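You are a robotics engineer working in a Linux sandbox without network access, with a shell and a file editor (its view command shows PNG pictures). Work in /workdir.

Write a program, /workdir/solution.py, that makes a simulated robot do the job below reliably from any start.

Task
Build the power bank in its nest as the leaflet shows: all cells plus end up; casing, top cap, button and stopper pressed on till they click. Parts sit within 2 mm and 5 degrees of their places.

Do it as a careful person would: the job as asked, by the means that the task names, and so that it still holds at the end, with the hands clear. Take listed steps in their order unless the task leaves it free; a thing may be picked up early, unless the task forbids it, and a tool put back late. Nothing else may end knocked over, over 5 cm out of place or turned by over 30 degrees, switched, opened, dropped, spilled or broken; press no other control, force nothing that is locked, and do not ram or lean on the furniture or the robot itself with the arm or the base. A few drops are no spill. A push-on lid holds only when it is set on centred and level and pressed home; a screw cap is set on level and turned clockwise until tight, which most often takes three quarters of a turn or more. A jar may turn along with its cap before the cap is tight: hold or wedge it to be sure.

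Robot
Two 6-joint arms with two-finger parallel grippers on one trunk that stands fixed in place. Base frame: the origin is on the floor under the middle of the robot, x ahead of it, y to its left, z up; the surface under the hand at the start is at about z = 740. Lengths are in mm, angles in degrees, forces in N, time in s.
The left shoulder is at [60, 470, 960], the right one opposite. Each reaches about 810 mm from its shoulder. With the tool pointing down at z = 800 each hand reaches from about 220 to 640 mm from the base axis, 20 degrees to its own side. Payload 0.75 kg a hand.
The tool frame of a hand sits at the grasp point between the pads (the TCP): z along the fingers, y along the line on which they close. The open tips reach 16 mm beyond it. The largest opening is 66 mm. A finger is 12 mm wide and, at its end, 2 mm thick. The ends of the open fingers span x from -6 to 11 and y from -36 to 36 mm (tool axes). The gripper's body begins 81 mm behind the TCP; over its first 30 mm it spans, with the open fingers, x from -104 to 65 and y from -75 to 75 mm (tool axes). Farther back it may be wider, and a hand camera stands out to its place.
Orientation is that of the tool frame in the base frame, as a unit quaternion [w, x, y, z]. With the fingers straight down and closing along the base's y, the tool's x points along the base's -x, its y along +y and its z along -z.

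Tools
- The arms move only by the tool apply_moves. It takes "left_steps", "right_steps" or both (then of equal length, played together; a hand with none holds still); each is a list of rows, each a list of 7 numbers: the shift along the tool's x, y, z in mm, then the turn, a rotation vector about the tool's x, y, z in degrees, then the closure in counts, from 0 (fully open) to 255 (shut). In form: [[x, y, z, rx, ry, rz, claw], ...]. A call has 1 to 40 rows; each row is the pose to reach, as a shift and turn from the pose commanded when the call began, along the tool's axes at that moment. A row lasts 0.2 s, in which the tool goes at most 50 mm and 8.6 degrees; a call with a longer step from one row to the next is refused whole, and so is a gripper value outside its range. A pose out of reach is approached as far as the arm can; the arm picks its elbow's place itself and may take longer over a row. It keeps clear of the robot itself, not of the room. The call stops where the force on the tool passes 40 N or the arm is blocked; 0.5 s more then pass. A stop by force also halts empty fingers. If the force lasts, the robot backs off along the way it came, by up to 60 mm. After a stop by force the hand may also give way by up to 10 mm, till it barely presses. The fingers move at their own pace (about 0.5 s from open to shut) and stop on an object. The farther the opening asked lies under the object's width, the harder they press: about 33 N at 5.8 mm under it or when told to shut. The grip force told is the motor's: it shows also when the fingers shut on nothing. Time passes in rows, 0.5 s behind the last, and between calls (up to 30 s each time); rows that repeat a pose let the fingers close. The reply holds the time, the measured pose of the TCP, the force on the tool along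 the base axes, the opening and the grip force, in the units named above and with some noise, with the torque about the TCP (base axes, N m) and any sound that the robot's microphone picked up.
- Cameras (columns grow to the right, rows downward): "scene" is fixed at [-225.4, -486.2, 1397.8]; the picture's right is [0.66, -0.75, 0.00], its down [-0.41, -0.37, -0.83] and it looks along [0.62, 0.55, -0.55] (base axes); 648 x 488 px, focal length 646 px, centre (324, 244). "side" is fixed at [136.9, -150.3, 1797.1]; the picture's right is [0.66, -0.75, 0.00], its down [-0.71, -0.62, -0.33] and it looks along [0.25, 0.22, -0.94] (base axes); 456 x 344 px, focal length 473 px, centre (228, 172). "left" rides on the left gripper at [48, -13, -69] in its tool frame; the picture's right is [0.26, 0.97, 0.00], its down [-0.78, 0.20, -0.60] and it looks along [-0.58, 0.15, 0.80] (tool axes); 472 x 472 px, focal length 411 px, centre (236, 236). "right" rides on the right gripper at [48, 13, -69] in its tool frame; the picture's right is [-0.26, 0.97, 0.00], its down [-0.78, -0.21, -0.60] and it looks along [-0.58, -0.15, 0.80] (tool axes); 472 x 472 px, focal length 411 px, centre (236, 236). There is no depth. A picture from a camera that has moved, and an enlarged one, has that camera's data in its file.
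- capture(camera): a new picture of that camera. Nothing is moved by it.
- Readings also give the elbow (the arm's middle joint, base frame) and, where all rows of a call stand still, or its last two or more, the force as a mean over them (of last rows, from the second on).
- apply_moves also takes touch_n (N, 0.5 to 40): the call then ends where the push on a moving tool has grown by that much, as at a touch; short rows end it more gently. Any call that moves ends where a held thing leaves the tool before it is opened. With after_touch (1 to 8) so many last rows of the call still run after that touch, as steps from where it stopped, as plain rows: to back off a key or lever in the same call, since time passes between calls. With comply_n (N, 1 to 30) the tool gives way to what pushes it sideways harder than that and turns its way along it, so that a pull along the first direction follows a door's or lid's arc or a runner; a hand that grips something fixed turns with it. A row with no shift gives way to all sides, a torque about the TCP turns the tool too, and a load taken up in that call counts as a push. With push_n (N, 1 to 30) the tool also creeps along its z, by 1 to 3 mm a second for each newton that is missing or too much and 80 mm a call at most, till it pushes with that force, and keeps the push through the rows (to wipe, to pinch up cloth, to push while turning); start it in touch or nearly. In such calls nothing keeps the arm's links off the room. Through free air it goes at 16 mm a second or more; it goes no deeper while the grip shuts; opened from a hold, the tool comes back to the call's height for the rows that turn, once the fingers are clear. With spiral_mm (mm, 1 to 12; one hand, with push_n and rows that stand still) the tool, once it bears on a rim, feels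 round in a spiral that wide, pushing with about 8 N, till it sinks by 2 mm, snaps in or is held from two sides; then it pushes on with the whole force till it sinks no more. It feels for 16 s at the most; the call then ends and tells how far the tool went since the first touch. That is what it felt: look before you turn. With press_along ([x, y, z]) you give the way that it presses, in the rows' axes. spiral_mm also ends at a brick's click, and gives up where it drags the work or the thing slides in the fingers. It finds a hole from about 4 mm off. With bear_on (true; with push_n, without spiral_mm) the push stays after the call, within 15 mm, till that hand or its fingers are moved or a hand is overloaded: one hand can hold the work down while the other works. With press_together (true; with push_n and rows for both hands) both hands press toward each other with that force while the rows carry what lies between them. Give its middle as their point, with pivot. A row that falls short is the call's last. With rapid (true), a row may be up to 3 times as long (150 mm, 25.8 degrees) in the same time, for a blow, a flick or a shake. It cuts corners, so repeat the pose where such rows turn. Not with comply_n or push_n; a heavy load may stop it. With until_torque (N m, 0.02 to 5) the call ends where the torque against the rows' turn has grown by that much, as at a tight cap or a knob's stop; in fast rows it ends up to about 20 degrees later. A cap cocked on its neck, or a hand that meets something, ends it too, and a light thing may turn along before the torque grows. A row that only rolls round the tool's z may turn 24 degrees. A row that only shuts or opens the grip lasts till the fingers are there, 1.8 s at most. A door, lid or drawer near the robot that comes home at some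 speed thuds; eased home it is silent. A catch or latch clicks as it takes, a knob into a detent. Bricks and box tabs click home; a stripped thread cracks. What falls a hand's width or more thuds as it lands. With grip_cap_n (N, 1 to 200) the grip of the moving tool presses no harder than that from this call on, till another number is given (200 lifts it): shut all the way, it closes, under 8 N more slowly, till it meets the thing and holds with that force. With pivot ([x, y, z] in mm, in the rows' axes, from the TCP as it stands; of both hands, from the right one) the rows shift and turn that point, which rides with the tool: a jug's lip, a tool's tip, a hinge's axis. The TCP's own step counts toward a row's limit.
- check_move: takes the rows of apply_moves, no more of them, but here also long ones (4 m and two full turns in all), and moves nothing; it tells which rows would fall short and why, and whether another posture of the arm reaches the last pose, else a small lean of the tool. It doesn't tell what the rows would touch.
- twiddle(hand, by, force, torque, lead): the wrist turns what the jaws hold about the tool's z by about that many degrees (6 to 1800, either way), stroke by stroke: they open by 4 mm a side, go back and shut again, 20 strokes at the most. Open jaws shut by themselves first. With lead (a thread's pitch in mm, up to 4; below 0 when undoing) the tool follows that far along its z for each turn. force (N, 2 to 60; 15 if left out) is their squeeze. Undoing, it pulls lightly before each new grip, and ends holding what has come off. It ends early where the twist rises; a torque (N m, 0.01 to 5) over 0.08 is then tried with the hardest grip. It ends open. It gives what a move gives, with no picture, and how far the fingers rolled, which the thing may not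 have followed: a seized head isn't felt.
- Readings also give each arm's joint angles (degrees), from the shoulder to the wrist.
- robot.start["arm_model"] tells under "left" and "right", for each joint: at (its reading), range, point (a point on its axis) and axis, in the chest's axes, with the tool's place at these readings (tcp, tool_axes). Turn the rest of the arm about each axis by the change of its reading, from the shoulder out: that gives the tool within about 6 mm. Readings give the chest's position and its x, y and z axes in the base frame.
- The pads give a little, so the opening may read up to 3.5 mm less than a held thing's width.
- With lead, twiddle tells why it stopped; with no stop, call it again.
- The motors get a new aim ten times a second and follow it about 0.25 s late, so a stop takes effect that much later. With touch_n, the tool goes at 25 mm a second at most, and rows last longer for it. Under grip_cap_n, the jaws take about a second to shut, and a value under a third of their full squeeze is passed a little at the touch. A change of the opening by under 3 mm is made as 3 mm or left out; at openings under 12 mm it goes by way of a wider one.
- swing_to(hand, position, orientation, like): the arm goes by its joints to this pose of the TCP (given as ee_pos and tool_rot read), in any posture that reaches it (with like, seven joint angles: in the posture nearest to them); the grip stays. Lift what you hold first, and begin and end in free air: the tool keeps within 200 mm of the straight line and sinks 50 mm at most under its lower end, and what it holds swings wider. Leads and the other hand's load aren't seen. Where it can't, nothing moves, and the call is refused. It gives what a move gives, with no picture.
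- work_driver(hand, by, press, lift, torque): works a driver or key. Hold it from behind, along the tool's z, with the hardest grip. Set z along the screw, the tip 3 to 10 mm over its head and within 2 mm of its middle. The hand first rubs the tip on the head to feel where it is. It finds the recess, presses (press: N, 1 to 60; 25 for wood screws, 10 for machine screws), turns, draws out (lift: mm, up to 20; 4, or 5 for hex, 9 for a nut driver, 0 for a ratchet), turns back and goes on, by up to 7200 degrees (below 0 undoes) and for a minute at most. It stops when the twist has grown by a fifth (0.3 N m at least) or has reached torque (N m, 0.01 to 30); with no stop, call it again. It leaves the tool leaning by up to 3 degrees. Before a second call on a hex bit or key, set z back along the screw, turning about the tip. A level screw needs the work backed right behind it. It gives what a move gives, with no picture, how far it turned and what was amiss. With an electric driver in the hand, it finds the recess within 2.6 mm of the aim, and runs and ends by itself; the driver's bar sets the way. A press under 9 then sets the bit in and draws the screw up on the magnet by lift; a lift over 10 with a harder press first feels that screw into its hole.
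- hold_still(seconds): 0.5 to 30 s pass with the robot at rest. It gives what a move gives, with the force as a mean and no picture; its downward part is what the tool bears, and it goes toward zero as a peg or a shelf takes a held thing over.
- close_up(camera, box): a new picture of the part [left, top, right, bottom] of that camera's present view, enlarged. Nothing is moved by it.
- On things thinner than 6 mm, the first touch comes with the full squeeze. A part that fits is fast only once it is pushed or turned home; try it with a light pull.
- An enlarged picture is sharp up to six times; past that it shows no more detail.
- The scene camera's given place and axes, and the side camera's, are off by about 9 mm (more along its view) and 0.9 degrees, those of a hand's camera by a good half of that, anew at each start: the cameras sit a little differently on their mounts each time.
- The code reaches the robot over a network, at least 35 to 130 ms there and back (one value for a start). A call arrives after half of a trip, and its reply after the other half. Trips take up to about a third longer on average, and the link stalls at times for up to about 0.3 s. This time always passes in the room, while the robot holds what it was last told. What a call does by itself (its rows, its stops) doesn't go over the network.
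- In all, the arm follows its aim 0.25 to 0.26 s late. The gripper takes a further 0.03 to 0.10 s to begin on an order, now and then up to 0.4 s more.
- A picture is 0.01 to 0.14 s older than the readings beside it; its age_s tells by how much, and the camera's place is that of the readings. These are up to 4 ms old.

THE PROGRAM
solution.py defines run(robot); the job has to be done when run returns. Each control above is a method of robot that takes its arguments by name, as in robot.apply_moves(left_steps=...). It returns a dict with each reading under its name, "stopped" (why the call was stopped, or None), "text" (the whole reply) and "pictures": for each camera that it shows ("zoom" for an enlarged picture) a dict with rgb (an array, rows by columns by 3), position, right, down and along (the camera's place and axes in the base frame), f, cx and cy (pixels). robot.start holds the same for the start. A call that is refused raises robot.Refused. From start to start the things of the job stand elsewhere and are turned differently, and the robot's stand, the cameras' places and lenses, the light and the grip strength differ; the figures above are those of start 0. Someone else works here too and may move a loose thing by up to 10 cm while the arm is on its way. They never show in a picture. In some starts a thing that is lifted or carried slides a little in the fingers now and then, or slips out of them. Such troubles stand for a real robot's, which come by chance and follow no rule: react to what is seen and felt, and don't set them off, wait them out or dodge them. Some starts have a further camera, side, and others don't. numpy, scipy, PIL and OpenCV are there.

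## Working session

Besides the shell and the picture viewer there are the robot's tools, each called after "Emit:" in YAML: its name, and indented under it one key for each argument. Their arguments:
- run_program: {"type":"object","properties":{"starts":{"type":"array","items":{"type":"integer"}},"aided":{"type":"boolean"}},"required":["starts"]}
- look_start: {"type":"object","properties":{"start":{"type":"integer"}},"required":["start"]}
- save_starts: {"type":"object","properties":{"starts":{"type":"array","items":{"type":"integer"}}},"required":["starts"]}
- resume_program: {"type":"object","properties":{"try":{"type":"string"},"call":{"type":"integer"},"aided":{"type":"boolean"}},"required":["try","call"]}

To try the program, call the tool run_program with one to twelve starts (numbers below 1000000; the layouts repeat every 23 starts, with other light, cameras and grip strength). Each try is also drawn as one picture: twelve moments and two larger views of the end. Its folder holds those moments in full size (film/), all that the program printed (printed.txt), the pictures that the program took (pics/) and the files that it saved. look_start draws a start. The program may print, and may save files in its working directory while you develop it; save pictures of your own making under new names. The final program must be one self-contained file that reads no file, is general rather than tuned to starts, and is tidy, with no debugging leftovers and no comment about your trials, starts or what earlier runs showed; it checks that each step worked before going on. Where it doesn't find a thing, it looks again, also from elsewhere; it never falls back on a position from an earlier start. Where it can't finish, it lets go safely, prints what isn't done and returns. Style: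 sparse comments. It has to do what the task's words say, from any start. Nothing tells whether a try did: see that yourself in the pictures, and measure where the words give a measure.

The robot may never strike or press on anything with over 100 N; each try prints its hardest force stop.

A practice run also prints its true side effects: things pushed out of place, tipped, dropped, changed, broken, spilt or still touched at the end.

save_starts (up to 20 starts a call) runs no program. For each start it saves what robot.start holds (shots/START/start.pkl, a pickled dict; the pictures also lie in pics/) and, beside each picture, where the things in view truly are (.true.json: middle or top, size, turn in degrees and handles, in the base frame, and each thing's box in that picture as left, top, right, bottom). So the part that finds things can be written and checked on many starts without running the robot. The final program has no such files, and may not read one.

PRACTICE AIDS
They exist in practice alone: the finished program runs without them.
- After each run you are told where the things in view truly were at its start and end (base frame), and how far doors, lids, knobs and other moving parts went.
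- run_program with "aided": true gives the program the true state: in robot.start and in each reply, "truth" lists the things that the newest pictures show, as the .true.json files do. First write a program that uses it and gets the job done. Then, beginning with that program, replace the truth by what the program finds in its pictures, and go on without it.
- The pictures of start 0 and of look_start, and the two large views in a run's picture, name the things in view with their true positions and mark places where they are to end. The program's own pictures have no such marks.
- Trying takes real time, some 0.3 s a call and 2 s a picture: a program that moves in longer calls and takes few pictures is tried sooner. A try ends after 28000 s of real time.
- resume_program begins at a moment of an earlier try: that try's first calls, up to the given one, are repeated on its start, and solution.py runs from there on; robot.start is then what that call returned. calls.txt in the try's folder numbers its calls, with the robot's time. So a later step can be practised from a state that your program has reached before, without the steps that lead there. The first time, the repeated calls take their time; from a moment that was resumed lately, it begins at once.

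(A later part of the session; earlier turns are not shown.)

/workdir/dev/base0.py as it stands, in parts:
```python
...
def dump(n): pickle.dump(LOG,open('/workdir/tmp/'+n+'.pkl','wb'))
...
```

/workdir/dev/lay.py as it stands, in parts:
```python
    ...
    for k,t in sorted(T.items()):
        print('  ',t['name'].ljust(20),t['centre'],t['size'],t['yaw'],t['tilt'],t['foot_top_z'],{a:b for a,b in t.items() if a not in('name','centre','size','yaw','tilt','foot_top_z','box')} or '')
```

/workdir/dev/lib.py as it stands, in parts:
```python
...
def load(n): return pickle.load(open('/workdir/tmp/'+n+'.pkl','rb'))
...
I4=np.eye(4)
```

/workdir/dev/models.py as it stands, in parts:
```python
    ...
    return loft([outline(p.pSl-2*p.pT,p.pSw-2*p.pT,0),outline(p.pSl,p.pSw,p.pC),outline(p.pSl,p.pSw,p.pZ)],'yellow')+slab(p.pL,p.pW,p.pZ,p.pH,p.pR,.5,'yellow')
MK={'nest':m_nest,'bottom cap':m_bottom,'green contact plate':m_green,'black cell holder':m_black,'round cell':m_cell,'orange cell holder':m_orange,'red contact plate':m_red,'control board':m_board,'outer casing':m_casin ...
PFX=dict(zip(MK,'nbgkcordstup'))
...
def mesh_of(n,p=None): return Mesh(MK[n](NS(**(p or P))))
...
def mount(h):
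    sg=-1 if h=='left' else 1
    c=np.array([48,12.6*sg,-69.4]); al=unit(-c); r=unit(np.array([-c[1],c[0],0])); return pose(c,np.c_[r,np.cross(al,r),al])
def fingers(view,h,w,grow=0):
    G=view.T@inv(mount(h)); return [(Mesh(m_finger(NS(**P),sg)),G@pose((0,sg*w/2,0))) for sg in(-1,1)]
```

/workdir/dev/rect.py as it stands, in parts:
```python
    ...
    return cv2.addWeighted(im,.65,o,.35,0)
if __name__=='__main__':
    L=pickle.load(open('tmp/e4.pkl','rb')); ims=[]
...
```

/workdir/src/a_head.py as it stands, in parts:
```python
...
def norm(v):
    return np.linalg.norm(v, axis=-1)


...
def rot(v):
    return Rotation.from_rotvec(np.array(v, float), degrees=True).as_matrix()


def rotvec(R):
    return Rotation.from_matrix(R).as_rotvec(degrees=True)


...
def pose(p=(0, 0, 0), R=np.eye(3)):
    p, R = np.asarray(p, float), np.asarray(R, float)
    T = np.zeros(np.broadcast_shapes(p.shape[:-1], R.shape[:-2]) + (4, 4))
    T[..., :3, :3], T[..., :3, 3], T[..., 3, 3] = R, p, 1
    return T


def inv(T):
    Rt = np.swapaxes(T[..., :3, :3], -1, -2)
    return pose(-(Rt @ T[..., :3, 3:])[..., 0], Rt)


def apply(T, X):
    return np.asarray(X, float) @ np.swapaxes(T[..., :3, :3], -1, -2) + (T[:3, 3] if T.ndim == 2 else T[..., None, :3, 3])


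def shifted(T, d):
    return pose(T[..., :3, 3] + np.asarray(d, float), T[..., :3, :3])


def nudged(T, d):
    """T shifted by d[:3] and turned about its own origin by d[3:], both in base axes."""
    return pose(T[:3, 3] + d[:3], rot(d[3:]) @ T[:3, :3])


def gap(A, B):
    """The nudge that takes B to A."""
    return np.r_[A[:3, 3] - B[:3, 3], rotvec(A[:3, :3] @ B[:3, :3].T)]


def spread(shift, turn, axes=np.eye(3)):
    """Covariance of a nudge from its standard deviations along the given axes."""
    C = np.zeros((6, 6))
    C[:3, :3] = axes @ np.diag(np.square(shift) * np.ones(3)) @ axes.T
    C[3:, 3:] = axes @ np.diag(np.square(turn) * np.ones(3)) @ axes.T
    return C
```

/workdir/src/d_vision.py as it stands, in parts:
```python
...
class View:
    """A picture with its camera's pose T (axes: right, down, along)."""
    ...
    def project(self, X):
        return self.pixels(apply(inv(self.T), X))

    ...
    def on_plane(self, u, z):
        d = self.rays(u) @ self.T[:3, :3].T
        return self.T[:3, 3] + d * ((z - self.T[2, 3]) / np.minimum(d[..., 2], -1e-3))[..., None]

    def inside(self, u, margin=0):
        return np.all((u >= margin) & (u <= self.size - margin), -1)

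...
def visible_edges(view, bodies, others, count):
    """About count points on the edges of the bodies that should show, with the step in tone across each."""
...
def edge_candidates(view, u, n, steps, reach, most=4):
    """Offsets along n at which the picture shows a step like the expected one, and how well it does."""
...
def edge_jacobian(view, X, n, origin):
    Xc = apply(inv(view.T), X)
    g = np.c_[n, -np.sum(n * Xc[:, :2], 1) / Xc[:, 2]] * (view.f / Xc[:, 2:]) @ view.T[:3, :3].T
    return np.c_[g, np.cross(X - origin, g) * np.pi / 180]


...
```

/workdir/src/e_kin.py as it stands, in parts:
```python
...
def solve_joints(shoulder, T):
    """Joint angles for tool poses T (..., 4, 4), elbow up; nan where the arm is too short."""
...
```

```bash
cd /workdir
cat > dev/guard.py <<'E'
import signal,os,threading,time as _time
def _guard(limit):
    def boom(*a): raise KeyboardInterrupt('watchdog')
    try: signal.signal(signal.SIGALRM,boom); signal.alarm(int(limit))
    except ValueError: print('no alarm')
    t=threading.Timer(limit+40,lambda:os._exit(3)); t.daemon=True; t.start()
E
timeout 60 python3 - <<'E'
exec(open('/workdir/dev/lib.py').read()); exec(open('/workdir/dev/models.py').read())
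for s in (13,2,21):
    f=sorted(g for g in glob.glob(f'/workdir/runs/008_start{s}/pics/*.json') if 'zoom' not in g)[-1]; h='left' if 'left' in f else 'right'
    p=json.load(open(f)); T=pose(p['position'],np.c_[p['right'],p['down'],p['along']])@inv(mount(h))
    Q=apply(T,[(0,0,16),(0,40,16),(0,-40,16),(-110,0,-100),(65,0,-75),(0,80,-70),(0,-80,-70)])
    print(f,time.ctime(os.path.getmtime(f)),'minz',Q[:,2].min().round(),'(>850) lean',(Q[:,0]-.4*(Q[:,2]-740)).max().round(),'(<530) minx',Q[:,0].min().round(),'(>200)')
LOG,MOV=pickle.load(open('/workdir/runs/008_start22/log.pkl','rb'))
SH={'left':np.array([60,470,960.]),'right':np.array([60,-470,960.])}
for h in SH:
    M=[m for m in MOV if m['h']==h]; qc=np.array([solve_joints(SH[h],m['C']) for m in M]); qm=np.array([solve_joints(SH[h],m['M']) for m in M])
    e=qc-qm; dq=np.diff(qc,axis=0); dm=np.diff(qm,axis=0)
    print(h,'drift',e[1:20].mean(0),e[-20:].mean(0))
    for lo,hi in((3,999),(.9,1.6),(.2,.5)):
        print(' step',lo,hi,'e*sign',[ '%.2f+-%.2f'%((e[1:,j]*np.sign(dq[:,j]))[k].mean(),(e[1:,j]*np.sign(dq[:,j]))[k].std()) for j in range(6) for k in [(abs(dq[:,j])>lo)&(abs(dq[:,j])<hi)]])
E
```

```text
/workdir/runs/008_start13/pics/071_left.json Thu Jan  1 00:00:00 1970 minz 846.0 (>850) lean 325.0 (<530) minx 265.0 (>200)
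/workdir/runs/008_start2/pics/088_left.json Thu Jan  1 00:00:00 1970 minz 850.0 (>850) lean 265.0 (<530) minx 213.0 (>200)
/workdir/runs/008_start21/pics/014_left.json Thu Jan  1 00:00:00 1970 minz 882.0 (>850) lean 269.0 (<530) minx 202.0 (>200)
left drift [-0.03 -0.65 -0.02  0.18 -0.11 -0.06] [-0.23  0.02 -0.32  0.55  0.08 -0.48]
 step 3 999 e*sign ['0.08+-0.28', '0.89+-0.43', '0.43+-0.33', '0.02+-0.51', '0.28+-0.28', '0.15+-0.54']
 step 0.9 1.6 e*sign ['0.21+-0.19', '0.83+-0.61', '0.29+-0.77', '0.20+-0.77', '0.21+-0.36', '0.17+-0.42']
 step 0.2 0.5 e*sign ['0.19+-0.14', '0.08+-0.72', '0.04+-0.60', '0.15+-0.45', '0.24+-0.32', '0.21+-0.30']
right drift [-0. nan nan nan nan nan] [-0.02 -0.32 -0.   -0.02 -0.3   0.05]
 step 3 999 e*sign ['0.12+-0.10', '0.88+-0.44', '0.37+-0.39', '0.16+-0.31', '0.17+-0.40', '0.23+-0.24']
 step 0.9 1.6 e*sign ['0.16+-0.10', '0.74+-0.48', '0.50+-0.65', '0.22+-0.22', '0.28+-0.41', '0.21+-0.28']
 step 0.2 0.5 e*sign ['0.14+-0.08', 'nan+-nan', 'nan+-nan', 'nan+-nan', 'nan+-nan', 'nan+-nan']
```

```bash
cd /workdir; cat > dev/bundle.py <<'E'
exec(open('/workdir/dev/lib.py').read()); exec(open('/workdir/dev/models.py').read())
import scipy.sparse as sp, scipy.sparse.linalg as spl
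HT={'bottom cap':11,'green contact plate':3,'black cell holder':12,'round cell':65,'orange cell holder':15,'red contact plate':2,'control board':11,'outer casing':82,'top cap':10,'power button':12,'dust stopper':12}
def truth_pose(t):
    R=rot((0,0,t['yaw']))@rot((t['tilt'] if t['tilt']>60 else 0,0,0))
    if t['tilt']==0: return pose((*t['centre'][:2],t['foot_top_z'][0]),R)
    return pose(np.array(t['centre'])-R[:,2]*HT[t['name']]/2,R)
def scene(truth,nest):
    O=[dict(n=t['name'],T=truth_pose(t),cov=spread((.3,.3,.05),(.05,.05,.3 if 'cell'!=t['name'][-4:] else .01)) if t['tilt']==0 else spread(.5,(3,3,.5))) for t in truth if t['name'] in HT and not(t['name']=='round cell' and t['tilt'])]
    if nest: O.append(dict(n='nest',T=pose((*nest[:2],750),rot((0,0,nest[2]))),cov=spread((30,30,.05),(.05,.05,10))))
    for o in O: o['T0']=o['T'].copy()
    return O
def locate(v,O,M,h,w,wide=True):
    fg=fingers(v,h,w); c=v.on_plane((236,150),745); 
    grp=[(M[o['n']],pose(-c)@o['T']) for o in O if v.inside(v.project(o['T'][:3,3]),-60) and (o['n']!='nest' or o.get('ok'))]
    if not grp: return 0
    fs=[Fit([v],grp,pose(c+(dx,dy,0)),spread(8,2.5),fg,count=250,rounds=4) for dx,dy in ([(0,0),(12,0),(-12,0),(0,12),(0,-12)] if wide else [(0,0)])]
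    f=max(fs,key=lambda f:f.score); v.T=pose(c)@inv(f.T)@v.T; return f.score
if __name__=='__main__' and sys.argv[1]=='init':
    M={n:mesh_of(n) for n in MK}; D=[]
    LOG,MOV=pickle.load(open('/workdir/runs/008_start22/log.pkl','rb'))
    E2=load('e2'); A=[dict(e,zoom=E2[i+1]['pic']) for i,e in enumerate(E2) if i%2==0]
    for name,L in (('s22',LOG),('s7',A)):
        tr={(t['name'],tuple(t['centre'])):t for e in L for t in e['truth']}.values()
        O=scene(tr,(497,70,-90) if name=='s22' else (447,125,-90)); S=[]
        for e in L:
            v=View(e['pic']); Tr=v.T.copy(); w=e['r'][e['cam']+'_grip_width']; sc=locate(v,O,M,e['cam'],w)
            S.append(dict(e=e,T=v.T,Tr=Tr,sc=sc,w=w,h=e['cam']))
        print(name,np.array([s['sc'] for s in S]))
        best=[]
        for s in S:
            v=View(s['e']['pic']); v.T=s['T']
            if s['sc']>.45 and v.inside(v.project(O[-1]['T'][:3,3]),110) and v.project(O[-1]['T'][:3,3])[1]<200:
                for dx,dy in itertools.product((-20,0,20),(-25,0,25)):
                    f=Fit([v],[(M['nest'],I4)],shifted(O[-1]['T'],(dx,dy,0)),spread((10,10,1),(.5,.5,5)),fingers(v,s['h'],s['w'])); best.append((f.score,f.T))
            if len(best)>30: break
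        sc,T=max(best,key=lambda b:b[0]); print('nest',sc,T[:3,3],rotvec(T[:3,:3]))
        O[-1]['T']=pose((*T[:2,3],750),rot((0,0,rotvec(T[:3,:3])[2]))); O[-1]['T0']=O[-1]['T'].copy(); O[-1]['ok']=True
        D.append((O,S))
    pickle.dump(D,open('tmp/bundle.pkl','wb'))
def bundle(D,free,iters=3,reach=(5,4,3),verbose=True):
    Pz=dict(P)
    for it in range(iters):
        M={n:mesh_of(n) for n in MK}; dM={}
        for k in free:
            n=[n for n in MK if PFX[n]==k[0]][0]; m=mesh_of(n,dict(P,**{k:P[k]+.013})); m0=mesh_of(n,dict(P,**{k:P[k]+.003}))
            if m.ends.shape==M[n].ends.shape==m0.ends.shape and np.abs(m.ends-M[n].ends).max()<.2: dM[k]=(m.ends-m0.ends)/.01
            elif it==0: print('topology',k)
        ks=list(dM); N=len(ks)+sum(6*(len(O)+len(S)) for O,S in D); H=np.zeros((N,N)); g=np.zeros(N); at=len(ks); stat={}
        for i,k in enumerate(ks): H[i,i]+=1/.7**2; g[i]-=(P[k]-Pz[k])/.7**2
        for O,S in D:
            for o in O:
                o['i']=at; W=np.linalg.inv(o['cov']); H[at:at+6,at:at+6]+=W; g[at:at+6]-=W@gap(o['T'],o['T0']); at+=6
            for s in S:
                s['i']=at; H[at:at+6,at:at+6]+=np.eye(6)*.01; at+=6; s['H']=np.zeros((6,6)); good=[]
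                if s['sc']<.33: continue
                for pic in (s['e']['pic'],s['e'].get('zoom')):
                    if pic is None: continue
                    v=View(pic); v.T=s['T']; fg=fingers(v,s['h'],s['w']-3); B=[(M[o['n']],o['T']) for o in O]; sig=.6*(v.f/411)**.6*(1 if it==iters-1 else 1.6)
                    for j,o in enumerate(O):
                        if not v.inside(v.project(o['T'][:3,3]),-40*v.f/411) or apply(inv(v.T),o['T'][:3,3])[2]>420: continue
                        X,u,n,st=visible_edges(v,[B[j]],B[:j]+B[j+1:]+fg,200)
                        if len(X)<10: continue
                        off,sc=edge_candidates(v,u,n,st,int(reach[min(it,2)]*(v.f/411)**.6)); w=sc*np.exp(-.5*(off/sig)**2); good+=list(w.max(1)); stat.setdefault(o['n'],[]).extend(w.max(1)); w/=w.sum(1,keepdims=True)+.25; W=w.sum(1); r=(w*off).sum(1)/(W+1e-9); W=W*.5
                        Jo=edge_jacobian(v,X,n,o['T'][:3,3]); Jc=-edge_jacobian(v,X,n,v.T[:3,3]); mine=[i for i,k in enumerate(ks) if k[0]==PFX[o['n']]]
                        Jp=np.zeros((len(X),len(mine)))
                        if mine:
                            E=M[o['n']].ends; Xl=apply(inv(o['T']),X); d=E[:,1]-E[:,0]; t=np.clip(np.einsum('nej,ej->ne',Xl[:,None]-E[:,0],d)/(d*d).sum(1),0,1)
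                            e=norm(E[:,0]+t[...,None]*d-Xl[:,None]).argmin(1); t=t[np.arange(len(X)),e][:,None]
                            for c,i in enumerate(mine): Jp[:,c]=np.sum(Jo[:,:3]*((dM[ks[i]][e,0]*(1-t)+dM[ks[i]][e,1]*t)@o['T'][:3,:3].T),1)
                        J=np.c_[Jp,Jo,Jc]; idx=np.r_[mine,o['i']+np.arange(6),s['i']+np.arange(6)].astype(int)
                        H[np.ix_(idx,idx)]+=J.T@(W[:,None]*J); g[idx]+=J.T@(W*r); s['H']+=Jc.T@(W[:,None]*Jc)
                s['q']=np.mean(good) if good else 0
        x=np.linalg.solve(H,g)*1.3
        for i,k in enumerate(ks): P[k]=round(P[k]+x[i],3)
        for O,S in D:
            for o in O+S: o['T']=nudged(o['T'],x[o['i']:o['i']+6])
        print(it,{n[:5]:round(np.mean(v),2) for n,v in stat.items()},flush=True)
    sd=np.sqrt(np.diag(np.linalg.inv(H)))
    print(' '.join('%s=%.2f%s'%(k,P[k],'?' if sd[i]>.15 else '') for i,k in enumerate(ks)))
E
python3 - <<'E'
import json
P=json.load(open('/workdir/dev/P.json'))
P.update(tA=-28,tAl=12.2,tAw=4.8,tO=1.2,tC=-2,tCl=10.6,tCw=4.8,tD=9,tDp=4,tDd=2,tB=32,tBl=6.2,dA=-28,dAl=14.5,dAw=6.8,dC=-1,dS=33,dQl=10,gP=20.4,gL=103.6,gW=21.8,kD=19.3,kC=.2,kL=103.6,kW=21.8,oL=103.6,oW=21.8,oD=19.2,oIW=11.5,oPl=7.5,oPw=7,oPt=1.,bIL=104.4,bIW=22.6,bRL=106.8,bRW=25.2,nPL=117,nPW=37)
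json.dump(P,open('/workdir/dev/P.json','w'))
E
export OMP_NUM_THREADS=1 OPENBLAS_NUM_THREADS=1; time timeout 300 python3 dev/bundle.py init
```

```text
s22 [0.39 0.72 0.44 0.41 0.37 0.38 0.33 0.42 0.42 0.53 0.56 0.36 0.44 0.35 0.34 0.5  0.42 0.56 0.47 0.49 0.34 0.3  0.53 0.67 0.58 0.5  0.39 0.52 0.54 0.48 0.46 0.43 0.31 0.33 0.45 0.36 0.47 0.48 0.45
 0.86 0.66 0.66 0.48 0.54 0.42 0.42 0.47 0.44 0.49 0.45 0.51 0.65 0.44 0.63 0.43 0.52 0.46 0.43 0.42 0.48 0.44 0.51 0.5  0.44 0.43 0.4  0.53 0.46 0.49 0.39 0.52 0.54 0.51 0.51 0.28 0.4  0.5  0.39
 0.45 0.48 0.57 0.49 0.6  0.52]Traceback (most recent call last):
  File "/workdir/dev/bundle.py", line 37, in <module>
    sc,T=max(best,key=lambda b:b[0]); print('nest',sc,T[:3,3],rotvec(T[:3,:3]))
         ~~~^^^^^^^^^^^^^^^^^^^^^^^^
ValueError: max() iterable argument is empty

real	0m14.109s
user	0m13.946s
sys	0m0.122s
```

```bash
cd /workdir; ls -la . src dev tmp | head -120
```

```text
.:
total 52
drwxr-xr-x 10 agent agent 4096 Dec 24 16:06 .
drwxr-xr-x 22 root  root  4096 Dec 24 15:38 ..
drwxr-xr-x  2 agent agent 4096 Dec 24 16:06 __pycache__
drwxr-xr-x  2 agent agent 4096 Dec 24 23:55 dev
drwxr-xr-x  2 agent agent 4096 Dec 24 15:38 pics
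drwxr-xr-x 12 agent agent 4096 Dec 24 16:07 runs
drwxr-xr-x 25 agent agent 4096 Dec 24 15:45 shots
-rw-r--r--  1 agent agent 7302 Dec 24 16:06 solution.py
drwxr-xr-x  2 agent agent 4096 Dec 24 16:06 src
drwxr-xr-x  3 agent agent 4096 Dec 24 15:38 start0
drwxr-xr-x  2 agent agent 4096 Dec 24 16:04 tmp

dev:
total 80
drwxr-xr-x  2 agent agent 4096 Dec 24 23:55 .
drwxr-xr-x 10 agent agent 4096 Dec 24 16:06 ..
-rw-r--r--  1 agent agent  495 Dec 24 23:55 P.json
-rw-r--r--  1 agent agent 3319 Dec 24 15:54 base0.py
-rwxr-xr-x  1 agent agent  141 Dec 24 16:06 build.sh
-rw-r--r--  1 agent agent 6047 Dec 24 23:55 bundle.py
-rw-r--r--  1 agent agent  302 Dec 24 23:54 guard.py
-rw-r--r--  1 agent agent  569 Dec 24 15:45 lay.py
-rw-r--r--  1 agent agent  680 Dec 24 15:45 lay2.py
-rw-r--r--  1 agent agent 2300 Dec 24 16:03 lib.py
-rw-r--r--  1 agent agent 5925 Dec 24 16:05 models.py
-rw-r--r--  1 agent agent  692 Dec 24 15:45 mont.py
-rw-r--r--  1 agent agent 1337 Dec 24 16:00 rect.py
-rw-r--r--  1 agent agent  818 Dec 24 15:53 show.py
-rw-r--r--  1 agent agent  624 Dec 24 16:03 t1.py
-rw-r--r--  1 agent agent 1008 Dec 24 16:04 t2.py
-rw-r--r--  1 agent agent  267 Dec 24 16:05 t3.py
-rw-r--r--  1 agent agent 2743 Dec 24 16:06 x5.py

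src:
total 36
drwxr-xr-x  2 agent agent  4096 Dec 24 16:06 .
drwxr-xr-x 10 agent agent  4096 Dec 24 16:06 ..
-rw-r--r--  1 agent agent  2363 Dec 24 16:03 a_head.py
-rw-r--r--  1 agent agent  3633 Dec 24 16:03 b_mesh.py
-rw-r--r--  1 agent agent   812 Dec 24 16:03 c_parts.py
-rw-r--r--  1 agent agent 10100 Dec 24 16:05 d_vision.py
-rw-r--r--  1 agent agent  2196 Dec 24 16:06 e_kin.py

tmp:
total 95140
drwxr-xr-x  2 agent agent     4096 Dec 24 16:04 .
drwxr-xr-x 10 agent agent     4096 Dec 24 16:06 ..
-rw-r--r--  1 agent agent  4727579 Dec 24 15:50 e1.pkl
-rw-r--r--  1 agent agent 32317587 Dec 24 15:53 e2.pkl
-rw-r--r--  1 agent agent 21545751 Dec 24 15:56 e3.pkl
-rw-r--r--  1 agent agent  9426027 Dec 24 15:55 e3_0.pkl
-rw-r--r--  1 agent agent 12118588 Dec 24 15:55 e3_1.pkl
-rw-r--r--  1 agent agent 11382055 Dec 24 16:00 e4.pkl
-rw-r--r--  1 agent agent     4445 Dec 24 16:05 fit2.pkl
-rw-r--r--  1 agent agent  1705620 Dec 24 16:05 m1.png
-rw-r--r--  1 agent agent  4163076 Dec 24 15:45 m2.png
```

```bash
cd /workdir; for f in src/*.py; do echo "#### $f"; cat $f; done
```

```text
#### src/a_head.py
"""Builds the power bank in its nest with two arms, guided by the hand cameras.

Lengths are in mm, angles in degrees unless named otherwise; poses are 4x4 matrices.
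"""
import itertools
import re

import cv2
import numpy as np
from scipy.spatial.transform import Rotation

cv2.setNumThreads(1)

TABLE = 740.0
EX, EY, EZ = np.eye(3)
DOWN = np.diag([-1.0, 1.0, -1.0])


class Trouble(Exception):
    """A step that did not work out."""


# ---------------------------------------------------------------- geometry

def norm(v):
    return np.linalg.norm(v, axis=-1)


def unit(v):
    v = np.asarray(v, float)
    return v / np.maximum(norm(v), 1e-12)[..., None]


def rot(v):
    return Rotation.from_rotvec(np.array(v, float), degrees=True).as_matrix()


def rotvec(R):
    return Rotation.from_matrix(R).as_rotvec(degrees=True)


def angle(a, b):
    return np.degrees(np.arccos(np.clip(np.sum(unit(a) * unit(b), -1), -1, 1)))


def turn_onto(a, b):
    """The smallest rotation that takes direction a to direction b."""
    axis = np.cross(a, b)
    if norm(axis) < 1e-9:
        axis = np.cross(a, EX if abs(unit(a)[0]) < 0.9 else EY)
    return rot(unit(axis) * angle(a, b))


def pose(p=(0, 0, 0), R=np.eye(3)):
    p, R = np.asarray(p, float), np.asarray(R, float)
    T = np.zeros(np.broadcast_shapes(p.shape[:-1], R.shape[:-2]) + (4, 4))
    T[..., :3, :3], T[..., :3, 3], T[..., 3, 3] = R, p, 1
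    return T


def inv(T):
    Rt = np.swapaxes(T[..., :3, :3], -1, -2)
    return pose(-(Rt @ T[..., :3, 3:])[..., 0], Rt)


def apply(T, X):
    return np.asarray(X, float) @ np.swapaxes(T[..., :3, :3], -1, -2) + (T[:3, 3] if T.ndim == 2 else T[..., None, :3, 3])


def shifted(T, d):
    return pose(T[..., :3, 3] + np.asarray(d, float), T[..., :3, :3])


def nudged(T, d):
    """T shifted by d[:3] and turned about its own origin by d[3:], both in base axes."""
    return pose(T[:3, 3] + d[:3], rot(d[3:]) @ T[:3, :3])


def gap(A, B):
    """The nudge that takes B to A."""
    return np.r_[A[:3, 3] - B[:3, 3], rotvec(A[:3, :3] @ B[:3, :3].T)]


def spread(shift, turn, axes=np.eye(3)):
    """Covariance of a nudge from its standard deviations along the given axes."""
    C = np.zeros((6, 6))
    C[:3, :3] = axes @ np.diag(np.square(shift) * np.ones(3)) @ axes.T
    C[3:, 3:] = axes @ np.diag(np.square(turn) * np.ones(3)) @ axes.T
    return C

#### src/b_mesh.py

# ---------------------------------------------------------------- shapes

PAINT = {
    'black': (45, 45, 48), 'hole': (30, 30, 31), 'base': (55, 57, 64), 'white': (175, 175, 165),
    'silver': (170, 172, 175), 'grey': (118, 122, 126), 'ink': (60, 62, 66), 'table': (85, 122, 148),
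    'green': (30, 115, 55), 'pcb': (34, 96, 58), 'yellow': (170, 128, 22), 'orange': (180, 88, 30),
    'red': (155, 42, 38), 'blue': (30, 58, 122), 'purple': (92, 42, 128), 'finger': (30, 30, 31),
}
TONES = np.array(list(PAINT.values()), float)


def outline(length, width, z, radius=0.0, x=0.0, y=0.0, steps=4):
    """A level loop: a rectangle, its corners rounded if a radius is given."""
    points = []
    for k, (sx, sy) in enumerate(((1, 1), (-1, 1), (-1, -1), (1, -1))):
        for a in np.radians(90 * k + (np.linspace(0, 90, steps + 1) if radius else np.zeros(1))):
            points.append((x + sx * (length / 2 - radius) + radius * np.cos(a),
                           y + sy * (width / 2 - radius) + radius * np.sin(a), z))
    return np.array(points)


def circle(diameter, z, x=0.0, y=0.0, n=24):
    a = np.arange(n) * 2 * np.pi / n
    return np.c_[x + diameter / 2 * np.cos(a), y + diameter / 2 * np.sin(a), np.full(n, z)]


def square_round(x0, x1, width, z, x, n=24):
    """A rectangle as a loop that pairs point for point with a circle about x."""
    d = circle(2, 0, n=n)[:, :2]
    d /= np.abs(d).max(1, keepdims=True)
    return np.c_[x + d[:, 0] * np.where(d[:, 0] > 0, x1 - x, x - x0), d[:, 1] * width / 2, np.full(n, z)]


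def patch(loop, paint):
    return [(loop[0], loop[i], loop[i + 1], paint) for i in range(1, len(loop) - 1)]


def loft(loops, paint, ends=True):
    """Skin over loops that run up the outside and down the inside; paint is one name or one per band."""
    paints = [paint] * (len(loops) + 1) if isinstance(paint, str) else paint
    faces = patch(loops[0][::-1], paints[0]) + patch(loops[-1], paints[-1]) if ends else []
    for a, b, colour in zip(loops, loops[1:], paints[1:]):
        for i in range(len(a)):
            faces += [(a[i - 1], a[i], b[i], colour), (a[i - 1], b[i], b[i - 1], colour)]
    return faces


def block(length, width, z0, z1, paint, x=0.0, y=0.0, radius=0.0):
    return loft([outline(length, width, z, radius, x, y) for z in (z0, z1)], paint)


def moved(faces, T):
    return [(*apply(T, f[:3]), f[3]) for f in faces]


class Mesh:
    """Painted triangles and the edges between them that can show in a picture."""

    def __init__(self, faces):
        tri = np.array([f[:3] for f in faces])
        normal = np.cross(tri[:, 1] - tri[:, 0], tri[:, 2] - tri[:, 0])
        keep = norm(normal) > 1e-9
        self.tri, self.normal = tri[keep], unit(normal[keep])
        self.paint = np.array([list(PAINT).index(f[3]) for f in faces])[keep]
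        self.lo, self.hi = self.tri.min((0, 1)), self.tri.max((0, 1))
        keys = [[tuple(v) for v in t] for t in np.round(self.tri, 3).tolist()]
        sides = {}
        for i, t in enumerate(keys):
            for k in range(3):
                sides.setdefault(tuple(sorted((t[k - 1], t[k]))), []).append((i, k))
        edges = []
        for users in sides.values():
            (i, k), j = users[0], users[-1][0]
            cos = self.normal[i] @ self.normal[j]
            alike = i != j and self.paint[i] == self.paint[j]
            if not (alike and cos > 0.9999):
                edges.append((i, j, k, not (alike and cos > 0.85)))
        i, j, k, sharp = np.array(edges).T
        self.ends = np.stack([self.tri[i, k - 1], self.tri[i, k]], 1)
        self.beside, self.sharp = np.c_[i, j], sharp > 0

#### src/c_parts.py

def nest_faces(base=(150.0, 62.0), pad=(117.0, 36.0), screw=(68.0, 24.0, 7.5), stripe=(29.0, 24.5, 44.0, 8.0), wall=(10.0, 16.0, 3.0)):
    faces = block(*base, -10, -4, 'base', radius=5) + block(*pad, -4, 0, 'white')
    for sx, sy in itertools.product((-1, 1), repeat=2):
        x, y = sx * screw[0], sy * screw[1]
        faces += loft([circle(screw[2], z, x, y, 16) for z in (-4, -3.5)], 'silver')
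        faces += block(wall[1], wall[2], 0, wall[0], 'white', sx * (pad[0] - wall[1]) / 2, sy * (pad[1] - wall[2]) / 2)
        faces += block(wall[2], wall[1], 0, wall[0], 'white', sx * (pad[0] - wall[2]) / 2, sy * (pad[1] - wall[1]) / 2)
    for sx, paint in ((1, 'green'), (-1, 'yellow')):
        faces += patch(outline(stripe[2], stripe[3], -3.9, 0, sx * stripe[0], -stripe[1]), paint)
    return faces
#### src/d_vision.py

# ---------------------------------------------------------------- fitting shapes to pictures

class View:
    """A picture with its camera's pose T (axes: right, down, along)."""

    def __init__(self, picture):
        self.rgb = np.asarray(picture['rgb'])[..., :3]
        self.f, self.centre = picture['f'], np.array([picture['cx'], picture['cy']], float)
        axes = np.c_[picture['right'], picture['down'], picture['along']]
        self.T = pose(picture['position'], Rotation.from_matrix(axes).as_matrix())
        self.size = np.array(self.rgb.shape[1::-1])
        self.soft = cv2.GaussianBlur(self.rgb.astype(np.float32), (0, 0), 0.7)

    def pixels(self, Xc):
        return self.centre + self.f * Xc[..., :2] / np.maximum(Xc[..., 2:], 1e-3)

    def project(self, X):
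        return self.pixels(apply(inv(self.T), X))

    def rays(self, u):
        d = (np.asarray(u, float) - self.centre) / self.f
        return np.concatenate([d, np.ones(d.shape[:-1] + (1,))], -1)

    def on_plane(self, u, z):
        d = self.rays(u) @ self.T[:3, :3].T
        return self.T[:3, 3] + d * ((z - self.T[2, 3]) / np.minimum(d[..., 2], -1e-3))[..., None]

    def inside(self, u, margin=0):
        return np.all((u >= margin) & (u <= self.size - margin), -1)

    def sample(self, u):
        u = (u - 0.5).astype(np.float32)
        return cv2.remap(self.soft, u[..., 0], u[..., 1], cv2.INTER_LINEAR, borderMode=cv2.BORDER_REPLICATE)


def cast(view, bodies, u):
    """For each pixel the depth, body number and colour of the first (mesh, pose) hit."""
    depth, owner, colour = np.full(len(u), np.inf), np.full(len(u), -1), np.zeros((len(u), 3))
    rays, x, y = view.rays(u), u[:, 0].astype(np.float32), u[:, 1].astype(np.float32)
    for number, (mesh, T) in enumerate(bodies):
        M = inv(view.T) @ T
        corners = apply(M, list(itertools.product(*zip(mesh.lo, mesh.hi))))
        if corners[:, 2].max() < 5:
            continue
        near = np.arange(len(u))
        if corners[:, 2].min() > 5:
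            box = view.pixels(corners)
            near = np.flatnonzero(np.all((u >= box.min(0)) & (u <= box.max(0)), 1))
            if not len(near):
                continue
        tri, normal = apply(M, mesh.tri), mesh.normal @ M[:3, :3].T
        offset = np.sum(normal * tri[:, 0], 1)
        front = np.flatnonzero((offset < 0) & (tri[:, :, 2].max(1) > 5))
        tri = tri[front]
        px = view.pixels(tri).astype(np.float32)
        lo, hi = px.min(1), px.max(1)
        cut = tri[:, :, 2].min(1) < 5
        lo[cut], hi[cut] = -1e6, 1e6
        xs, ys = x[near, None], y[near, None]
        p, t = np.nonzero((xs >= lo[:, 0]) & (xs <= hi[:, 0]) & (ys >= lo[:, 1]) & (ys <= hi[:, 1]))
        p = near[p]
        walls = np.cross(tri, np.roll(tri, -1, 1))
        hit = np.all(np.einsum('nkj,nj->nk', walls[t], rays[p]) <= 0, 1)
        p, t = p[hit], front[t[hit]]
        z = offset[t] / np.minimum(np.sum(normal[t] * rays[p], 1), -1e-9)
        order = np.argsort(-z)
        order = order[z[order] < depth[p[order]]]
        p, t = p[order], t[order]
        depth[p], owner[p] = z[order], number
        colour[p] = TONES[mesh.paint[t]] * (0.55 + 0.45 * np.clip(mesh.normal[t] @ T[2, :3], -0.3, 1))[:, None]
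    return depth, owner, colour


def tone(colour):
    return np.log(np.asarray(colour) + 10.0)


def visible_edges(view, bodies, others, count):
    """About count points on the edges of the bodies that should show, with the step in tone across each."""
    pieces = []
    for mesh, T in bodies:
        eye = apply(inv(T), view.T[:3, 3])
        facing = (np.sum(mesh.normal * (eye - mesh.tri[:, 0]), 1) > 0)[mesh.beside]
        pieces.append(apply(T, mesh.ends[np.where(mesh.sharp, facing.any(1), facing.sum(1) == 1)]))
    ends = np.concatenate(pieces)
    cam = apply(inv(view.T), ends)
    length = norm(np.diff(view.pixels(cam), axis=1)[:, 0])
    length = np.where(cam[:, :, 2].min(1) > 10, np.minimum(length, 1000), 0)
    total = np.cumsum(length)
    pitch = np.clip(total[-1] / count / 2, 2.5, 14)
    s = np.arange(pitch / 2, total[-1], pitch)
    index = np.searchsorted(total, s)
    t = ((total[index] - s) / length[index])[:, None]
    a, b = cam[index, 0], cam[index, 1]
    Xc = a + t * (b - a)
    u = view.pixels(Xc)
    along = unit(view.pixels(b) - view.pixels(a))
    seen = view.inside(u, 4)
    Xc, u, n = Xc[seen], u[seen], along[seen, ::-1] * (1, -1)
    hits = cast(view, bodies + others, np.r_[u - 1.2 * n, u + 1.2 * n])
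    depth, owner, colour = (h.reshape(2, len(u), *h.shape[1:]) for h in hits)
    slack = 1.0 + 6 * Xc[:, 2] / view.f
    own = (owner >= 0) & (owner < len(bodies)) & (np.abs(depth - Xc[:, 2]) < slack)
    keep = own.any(0) & (depth > Xc[:, 2] - slack).all(0)
    # What lies beyond an outline may be the table or something white.
    steps = np.stack([np.diff(tone(np.where(owner[..., None] < 0, PAINT[ground], colour)), axis=0)[0]
                      for ground in ('table', 'white')], 1)
    keep &= norm(steps).max(1) > 0.22
    return apply(view.T, Xc[keep]), u[keep], n[keep], steps[keep]


def edge_candidates(view, u, n, steps, reach, most=4):
    """Offsets along n at which the picture shows a step like the expected one, and how well it does."""
    t = np.arange(-reach - 2, reach + 3)
    line = u[:, None] + t[None, :, None] * n[:, None]
    side = (n[:, ::-1] * (1.5, -1.5))[:, None]
    c = (view.sample(line) + view.sample(line + side) + view.sample(line - side)) / 3
    slope = norm(c[:, 2:] - c[:, :-2])
    left, mid, right = slope[:, :-2], slope[:, 1:-1], slope[:, 2:]
    logs = tone(c)
    change = logs[:, 4:] - logs[:, :-4]
    size = norm(change)
    cos = (change @ np.swapaxes(unit(steps), 1, 2)) / (size[..., None] + 1e-6)
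    strength = np.clip(size[..., None] / np.clip(0.6 * norm(steps), 0.2, 0.7)[:, None], 0, 1)
    score = (np.clip((cos - 0.45) / 0.4, 0, 1) * strength).max(-1)
    score *= (mid >= left) & (mid > right) & (mid > 2.0) & (size > 0.07) & view.inside(line[:, 2:-2], 2)
    offset = t[2:-2] + 0.5 * (left - right) / np.minimum(left - 2 * mid + right, -1e-6)
    best = np.argsort(-score * (1 - 0.3 * (t[2:-2] / reach) ** 2), 1)[:, :most]
    score = np.take_along_axis(score, best, 1)
    return np.where(score > 0, np.take_along_axis(offset, best, 1), 0), score


def edge_jacobian(view, X, n, origin):
    Xc = apply(inv(view.T), X)
    g = np.c_[n, -np.sum(n * Xc[:, :2], 1) / Xc[:, 2]] * (view.f / Xc[:, 2:]) @ view.T[:3, :3].T
    return np.c_[g, np.cross(X - origin, g) * np.pi / 180]


SCATTER = np.random.default_rng(0).normal(size=(800, 6))
EDGE_WEIGHT = 0.5


class Fit:
    """The pose T at which a rigid group of (mesh, pose in the group) best matches the views.

    cov is the covariance of the guess; others are (mesh, pose) that may hide the group.
    score is the share of expected edge points found, info what the pictures alone tell about T.
    """

    def __init__(self, views, group, guess, cov, others=(), count=300, rounds=4):
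        self.T, self.score, self.points, self.info = guess, 0.0, 0, np.zeros((6, 6))
        prior, search = np.linalg.inv(cov), cov
        for _ in range(rounds):
            bodies = [(mesh, self.T @ local) for mesh, local in group]
            rows = []
            for view in views:
                X, u, n, steps = visible_edges(view, bodies, list(others), count)
                if len(X):
                    J = edge_jacobian(view, X, n, self.T[:3, 3])
                    sigma = np.percentile(np.sqrt(np.sum(J @ search * J, 1)), 90)
                    reach = int(np.clip(2.5 * sigma + 2, 4, 45))
                    rows.append((J, *edge_candidates(view, u, n, steps, reach), np.full(len(J), reach)))
            if sum(len(r[0]) for r in rows) < 12:
                self.score, self.points = 0.0, 0
                return
            J, offset, score, reach = (np.concatenate(x) for x in zip(*rows))
            step = self.settle(J, offset, score, reach.max(), search, prior, gap(self.T, guess))
            self.T = nudged(self.T, step)
            motion = np.abs(J @ step).max()
            if motion < 1.0:
                break
            search = np.linalg.inv(prior + J.T @ J / len(J) / min(0.4 * motion + 0.7, 6) ** 2)

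    def settle(self, J, offset, score, reach, search, prior, past):
        # Edges of a rare direction, such as a long part's ends, get as much say as all the others.
        leverage = np.sum(J @ np.linalg.inv(J.T @ J + np.linalg.inv(search) * len(J) / 4) * J, 1)
        say = leverage / leverage.sum() / 2 + 0.5 / len(J)
        d = np.zeros((1, 6))
        width = max(reach / 6, 1.2)
        if reach > 5:
            some = np.unique(np.searchsorted(np.cumsum(say), (np.arange(160) + 0.5) / 160))
            t = np.arange(-reach - 1, reach + 2)
            root = np.linalg.cholesky(search).T
            for sigma, scale, kept in ((width, 1.2, 20), (max(width / 2, 1.0), 0.4, 8)):
                table = (score[some, None] * np.exp(-0.5 * ((t[:, None] - offset[some, None]) / sigma) ** 2)).max(-1)
                table[:, [0, -1]] = 0
                tries = np.r_[d, np.resize(d, SCATTER.shape) + SCATTER @ root * scale]
                at = np.clip(np.rint(tries @ J[some].T).astype(int) + reach + 1, 0, len(t) - 1)
                d = tries[np.argsort(-table[np.arange(len(table)), at].sum(1))[:kept]]
            d = np.r_[d, np.zeros((1, 6))]
        for sigma in np.r_[np.geomspace(max(0.7 * width, 1.3), 0.7, 4 if reach <= 5 else 7), 0.6, 0.6]:
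            r = offset - (d @ J.T)[..., None]
            w = score * np.exp(-0.5 * (r / sigma) ** 2)
            found = w.max(-1)
            w *= EDGE_WEIGHT * min(1, 1 / sigma) / (w.sum(-1, keepdims=True) + 0.25)
            H = J.T @ (w.sum(-1)[..., None] * J)
            d = d + np.linalg.solve(H + prior, ((w * r).sum(-1) @ J - (past + d) @ prior)[..., None])[..., 0]
        best = np.argmax(found @ say * min(len(J), 80) - 0.5 * np.sum((past + d) @ prior * (past + d), 1))
        self.score, self.points, self.info = found[best] @ say, len(J), H[best]
        return d[best]

#### src/e_kin.py

# ---------------------------------------------------------------- arm kinematics

UPPER, UPPER_LEAN, FOREARM, HAND = 305.9, 11.25, 300.0, 199.7
FLANGE = np.array([[0.0, 0, 1], [0, 1, 0], [-1, 0, 0]])
LOWER_LIMIT = np.array([-100.0, -60, 8, -170, 12, -171])
UPPER_LIMIT = np.array([100.0, 68.5, 165, 170, 122, 171])


def about(axis, degrees):
    a = np.radians(degrees)
    i, j = (axis + 1) % 3, (axis + 2) % 3
    R = np.zeros(np.shape(a) + (3, 3))
    R[..., axis, axis] = 1
    R[..., i, i] = R[..., j, j] = np.cos(a)
    R[..., j, i], R[..., i, j] = np.sin(a), -np.sin(a)
    return R


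def chain(shoulder, q):
    """Tool pose, and a point and the axis of each joint, for joint angles q (..., 6)."""
    q = np.moveaxis(np.asarray(q, float), -1, 0)
    base = about(2, q[0])
    elbow = shoulder + UPPER * (base @ about(1, q[1] + UPPER_LEAN))[..., 2]
    fore = base @ about(1, q[1] + q[2] - 90)
    wrist = elbow + FOREARM * fore[..., 0]
    rolled = fore @ about(0, q[3])
    R = rolled @ about(1, q[4]) @ about(0, q[5]) @ FLANGE
    points = np.stack(np.broadcast_arrays(shoulder, shoulder, elbow, wrist, wrist, wrist), -2)
    axes = np.stack([base[..., 2], base[..., 1], base[..., 1], fore[..., 0], rolled[..., 1], R[..., 2]], -2)
    return pose(wrist + HAND * R[..., 2], R), points, axes


def solve_joints(shoulder, T):
    """Joint angles for tool poses T (..., 4, 4), elbow up; nan where the arm is too short."""
    w = T[..., :3, 3] - HAND * T[..., :3, 2] - shoulder
    r = norm(w)
    with np.errstate(invalid='ignore'):
        lift = np.degrees(np.arccos((UPPER ** 2 + r ** 2 - FOREARM ** 2) / (2 * UPPER * r)))
        bend = np.degrees(np.arccos((r ** 2 - UPPER ** 2 - FOREARM ** 2) / (2 * UPPER * FOREARM)))
    q0 = np.degrees(np.arctan2(w[..., 1], w[..., 0]))
    q1 = np.degrees(np.arccos(w[..., 2] / r)) - lift - UPPER_LEAN
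    q2 = bend + UPPER_LEAN
    M = np.swapaxes(about(2, q0) @ about(1, q1 + q2 - 90), -1, -2) @ T[..., :3, :3] @ FLANGE.T
    wrist = np.degrees([np.arctan2(M[..., 1, 0], -M[..., 2, 0]), np.arccos(np.clip(M[..., 0, 0], -1, 1)),
                        np.arctan2(M[..., 0, 1], M[..., 0, 2])])
    return np.stack([q0, q1, q2, *wrist], -1)
```

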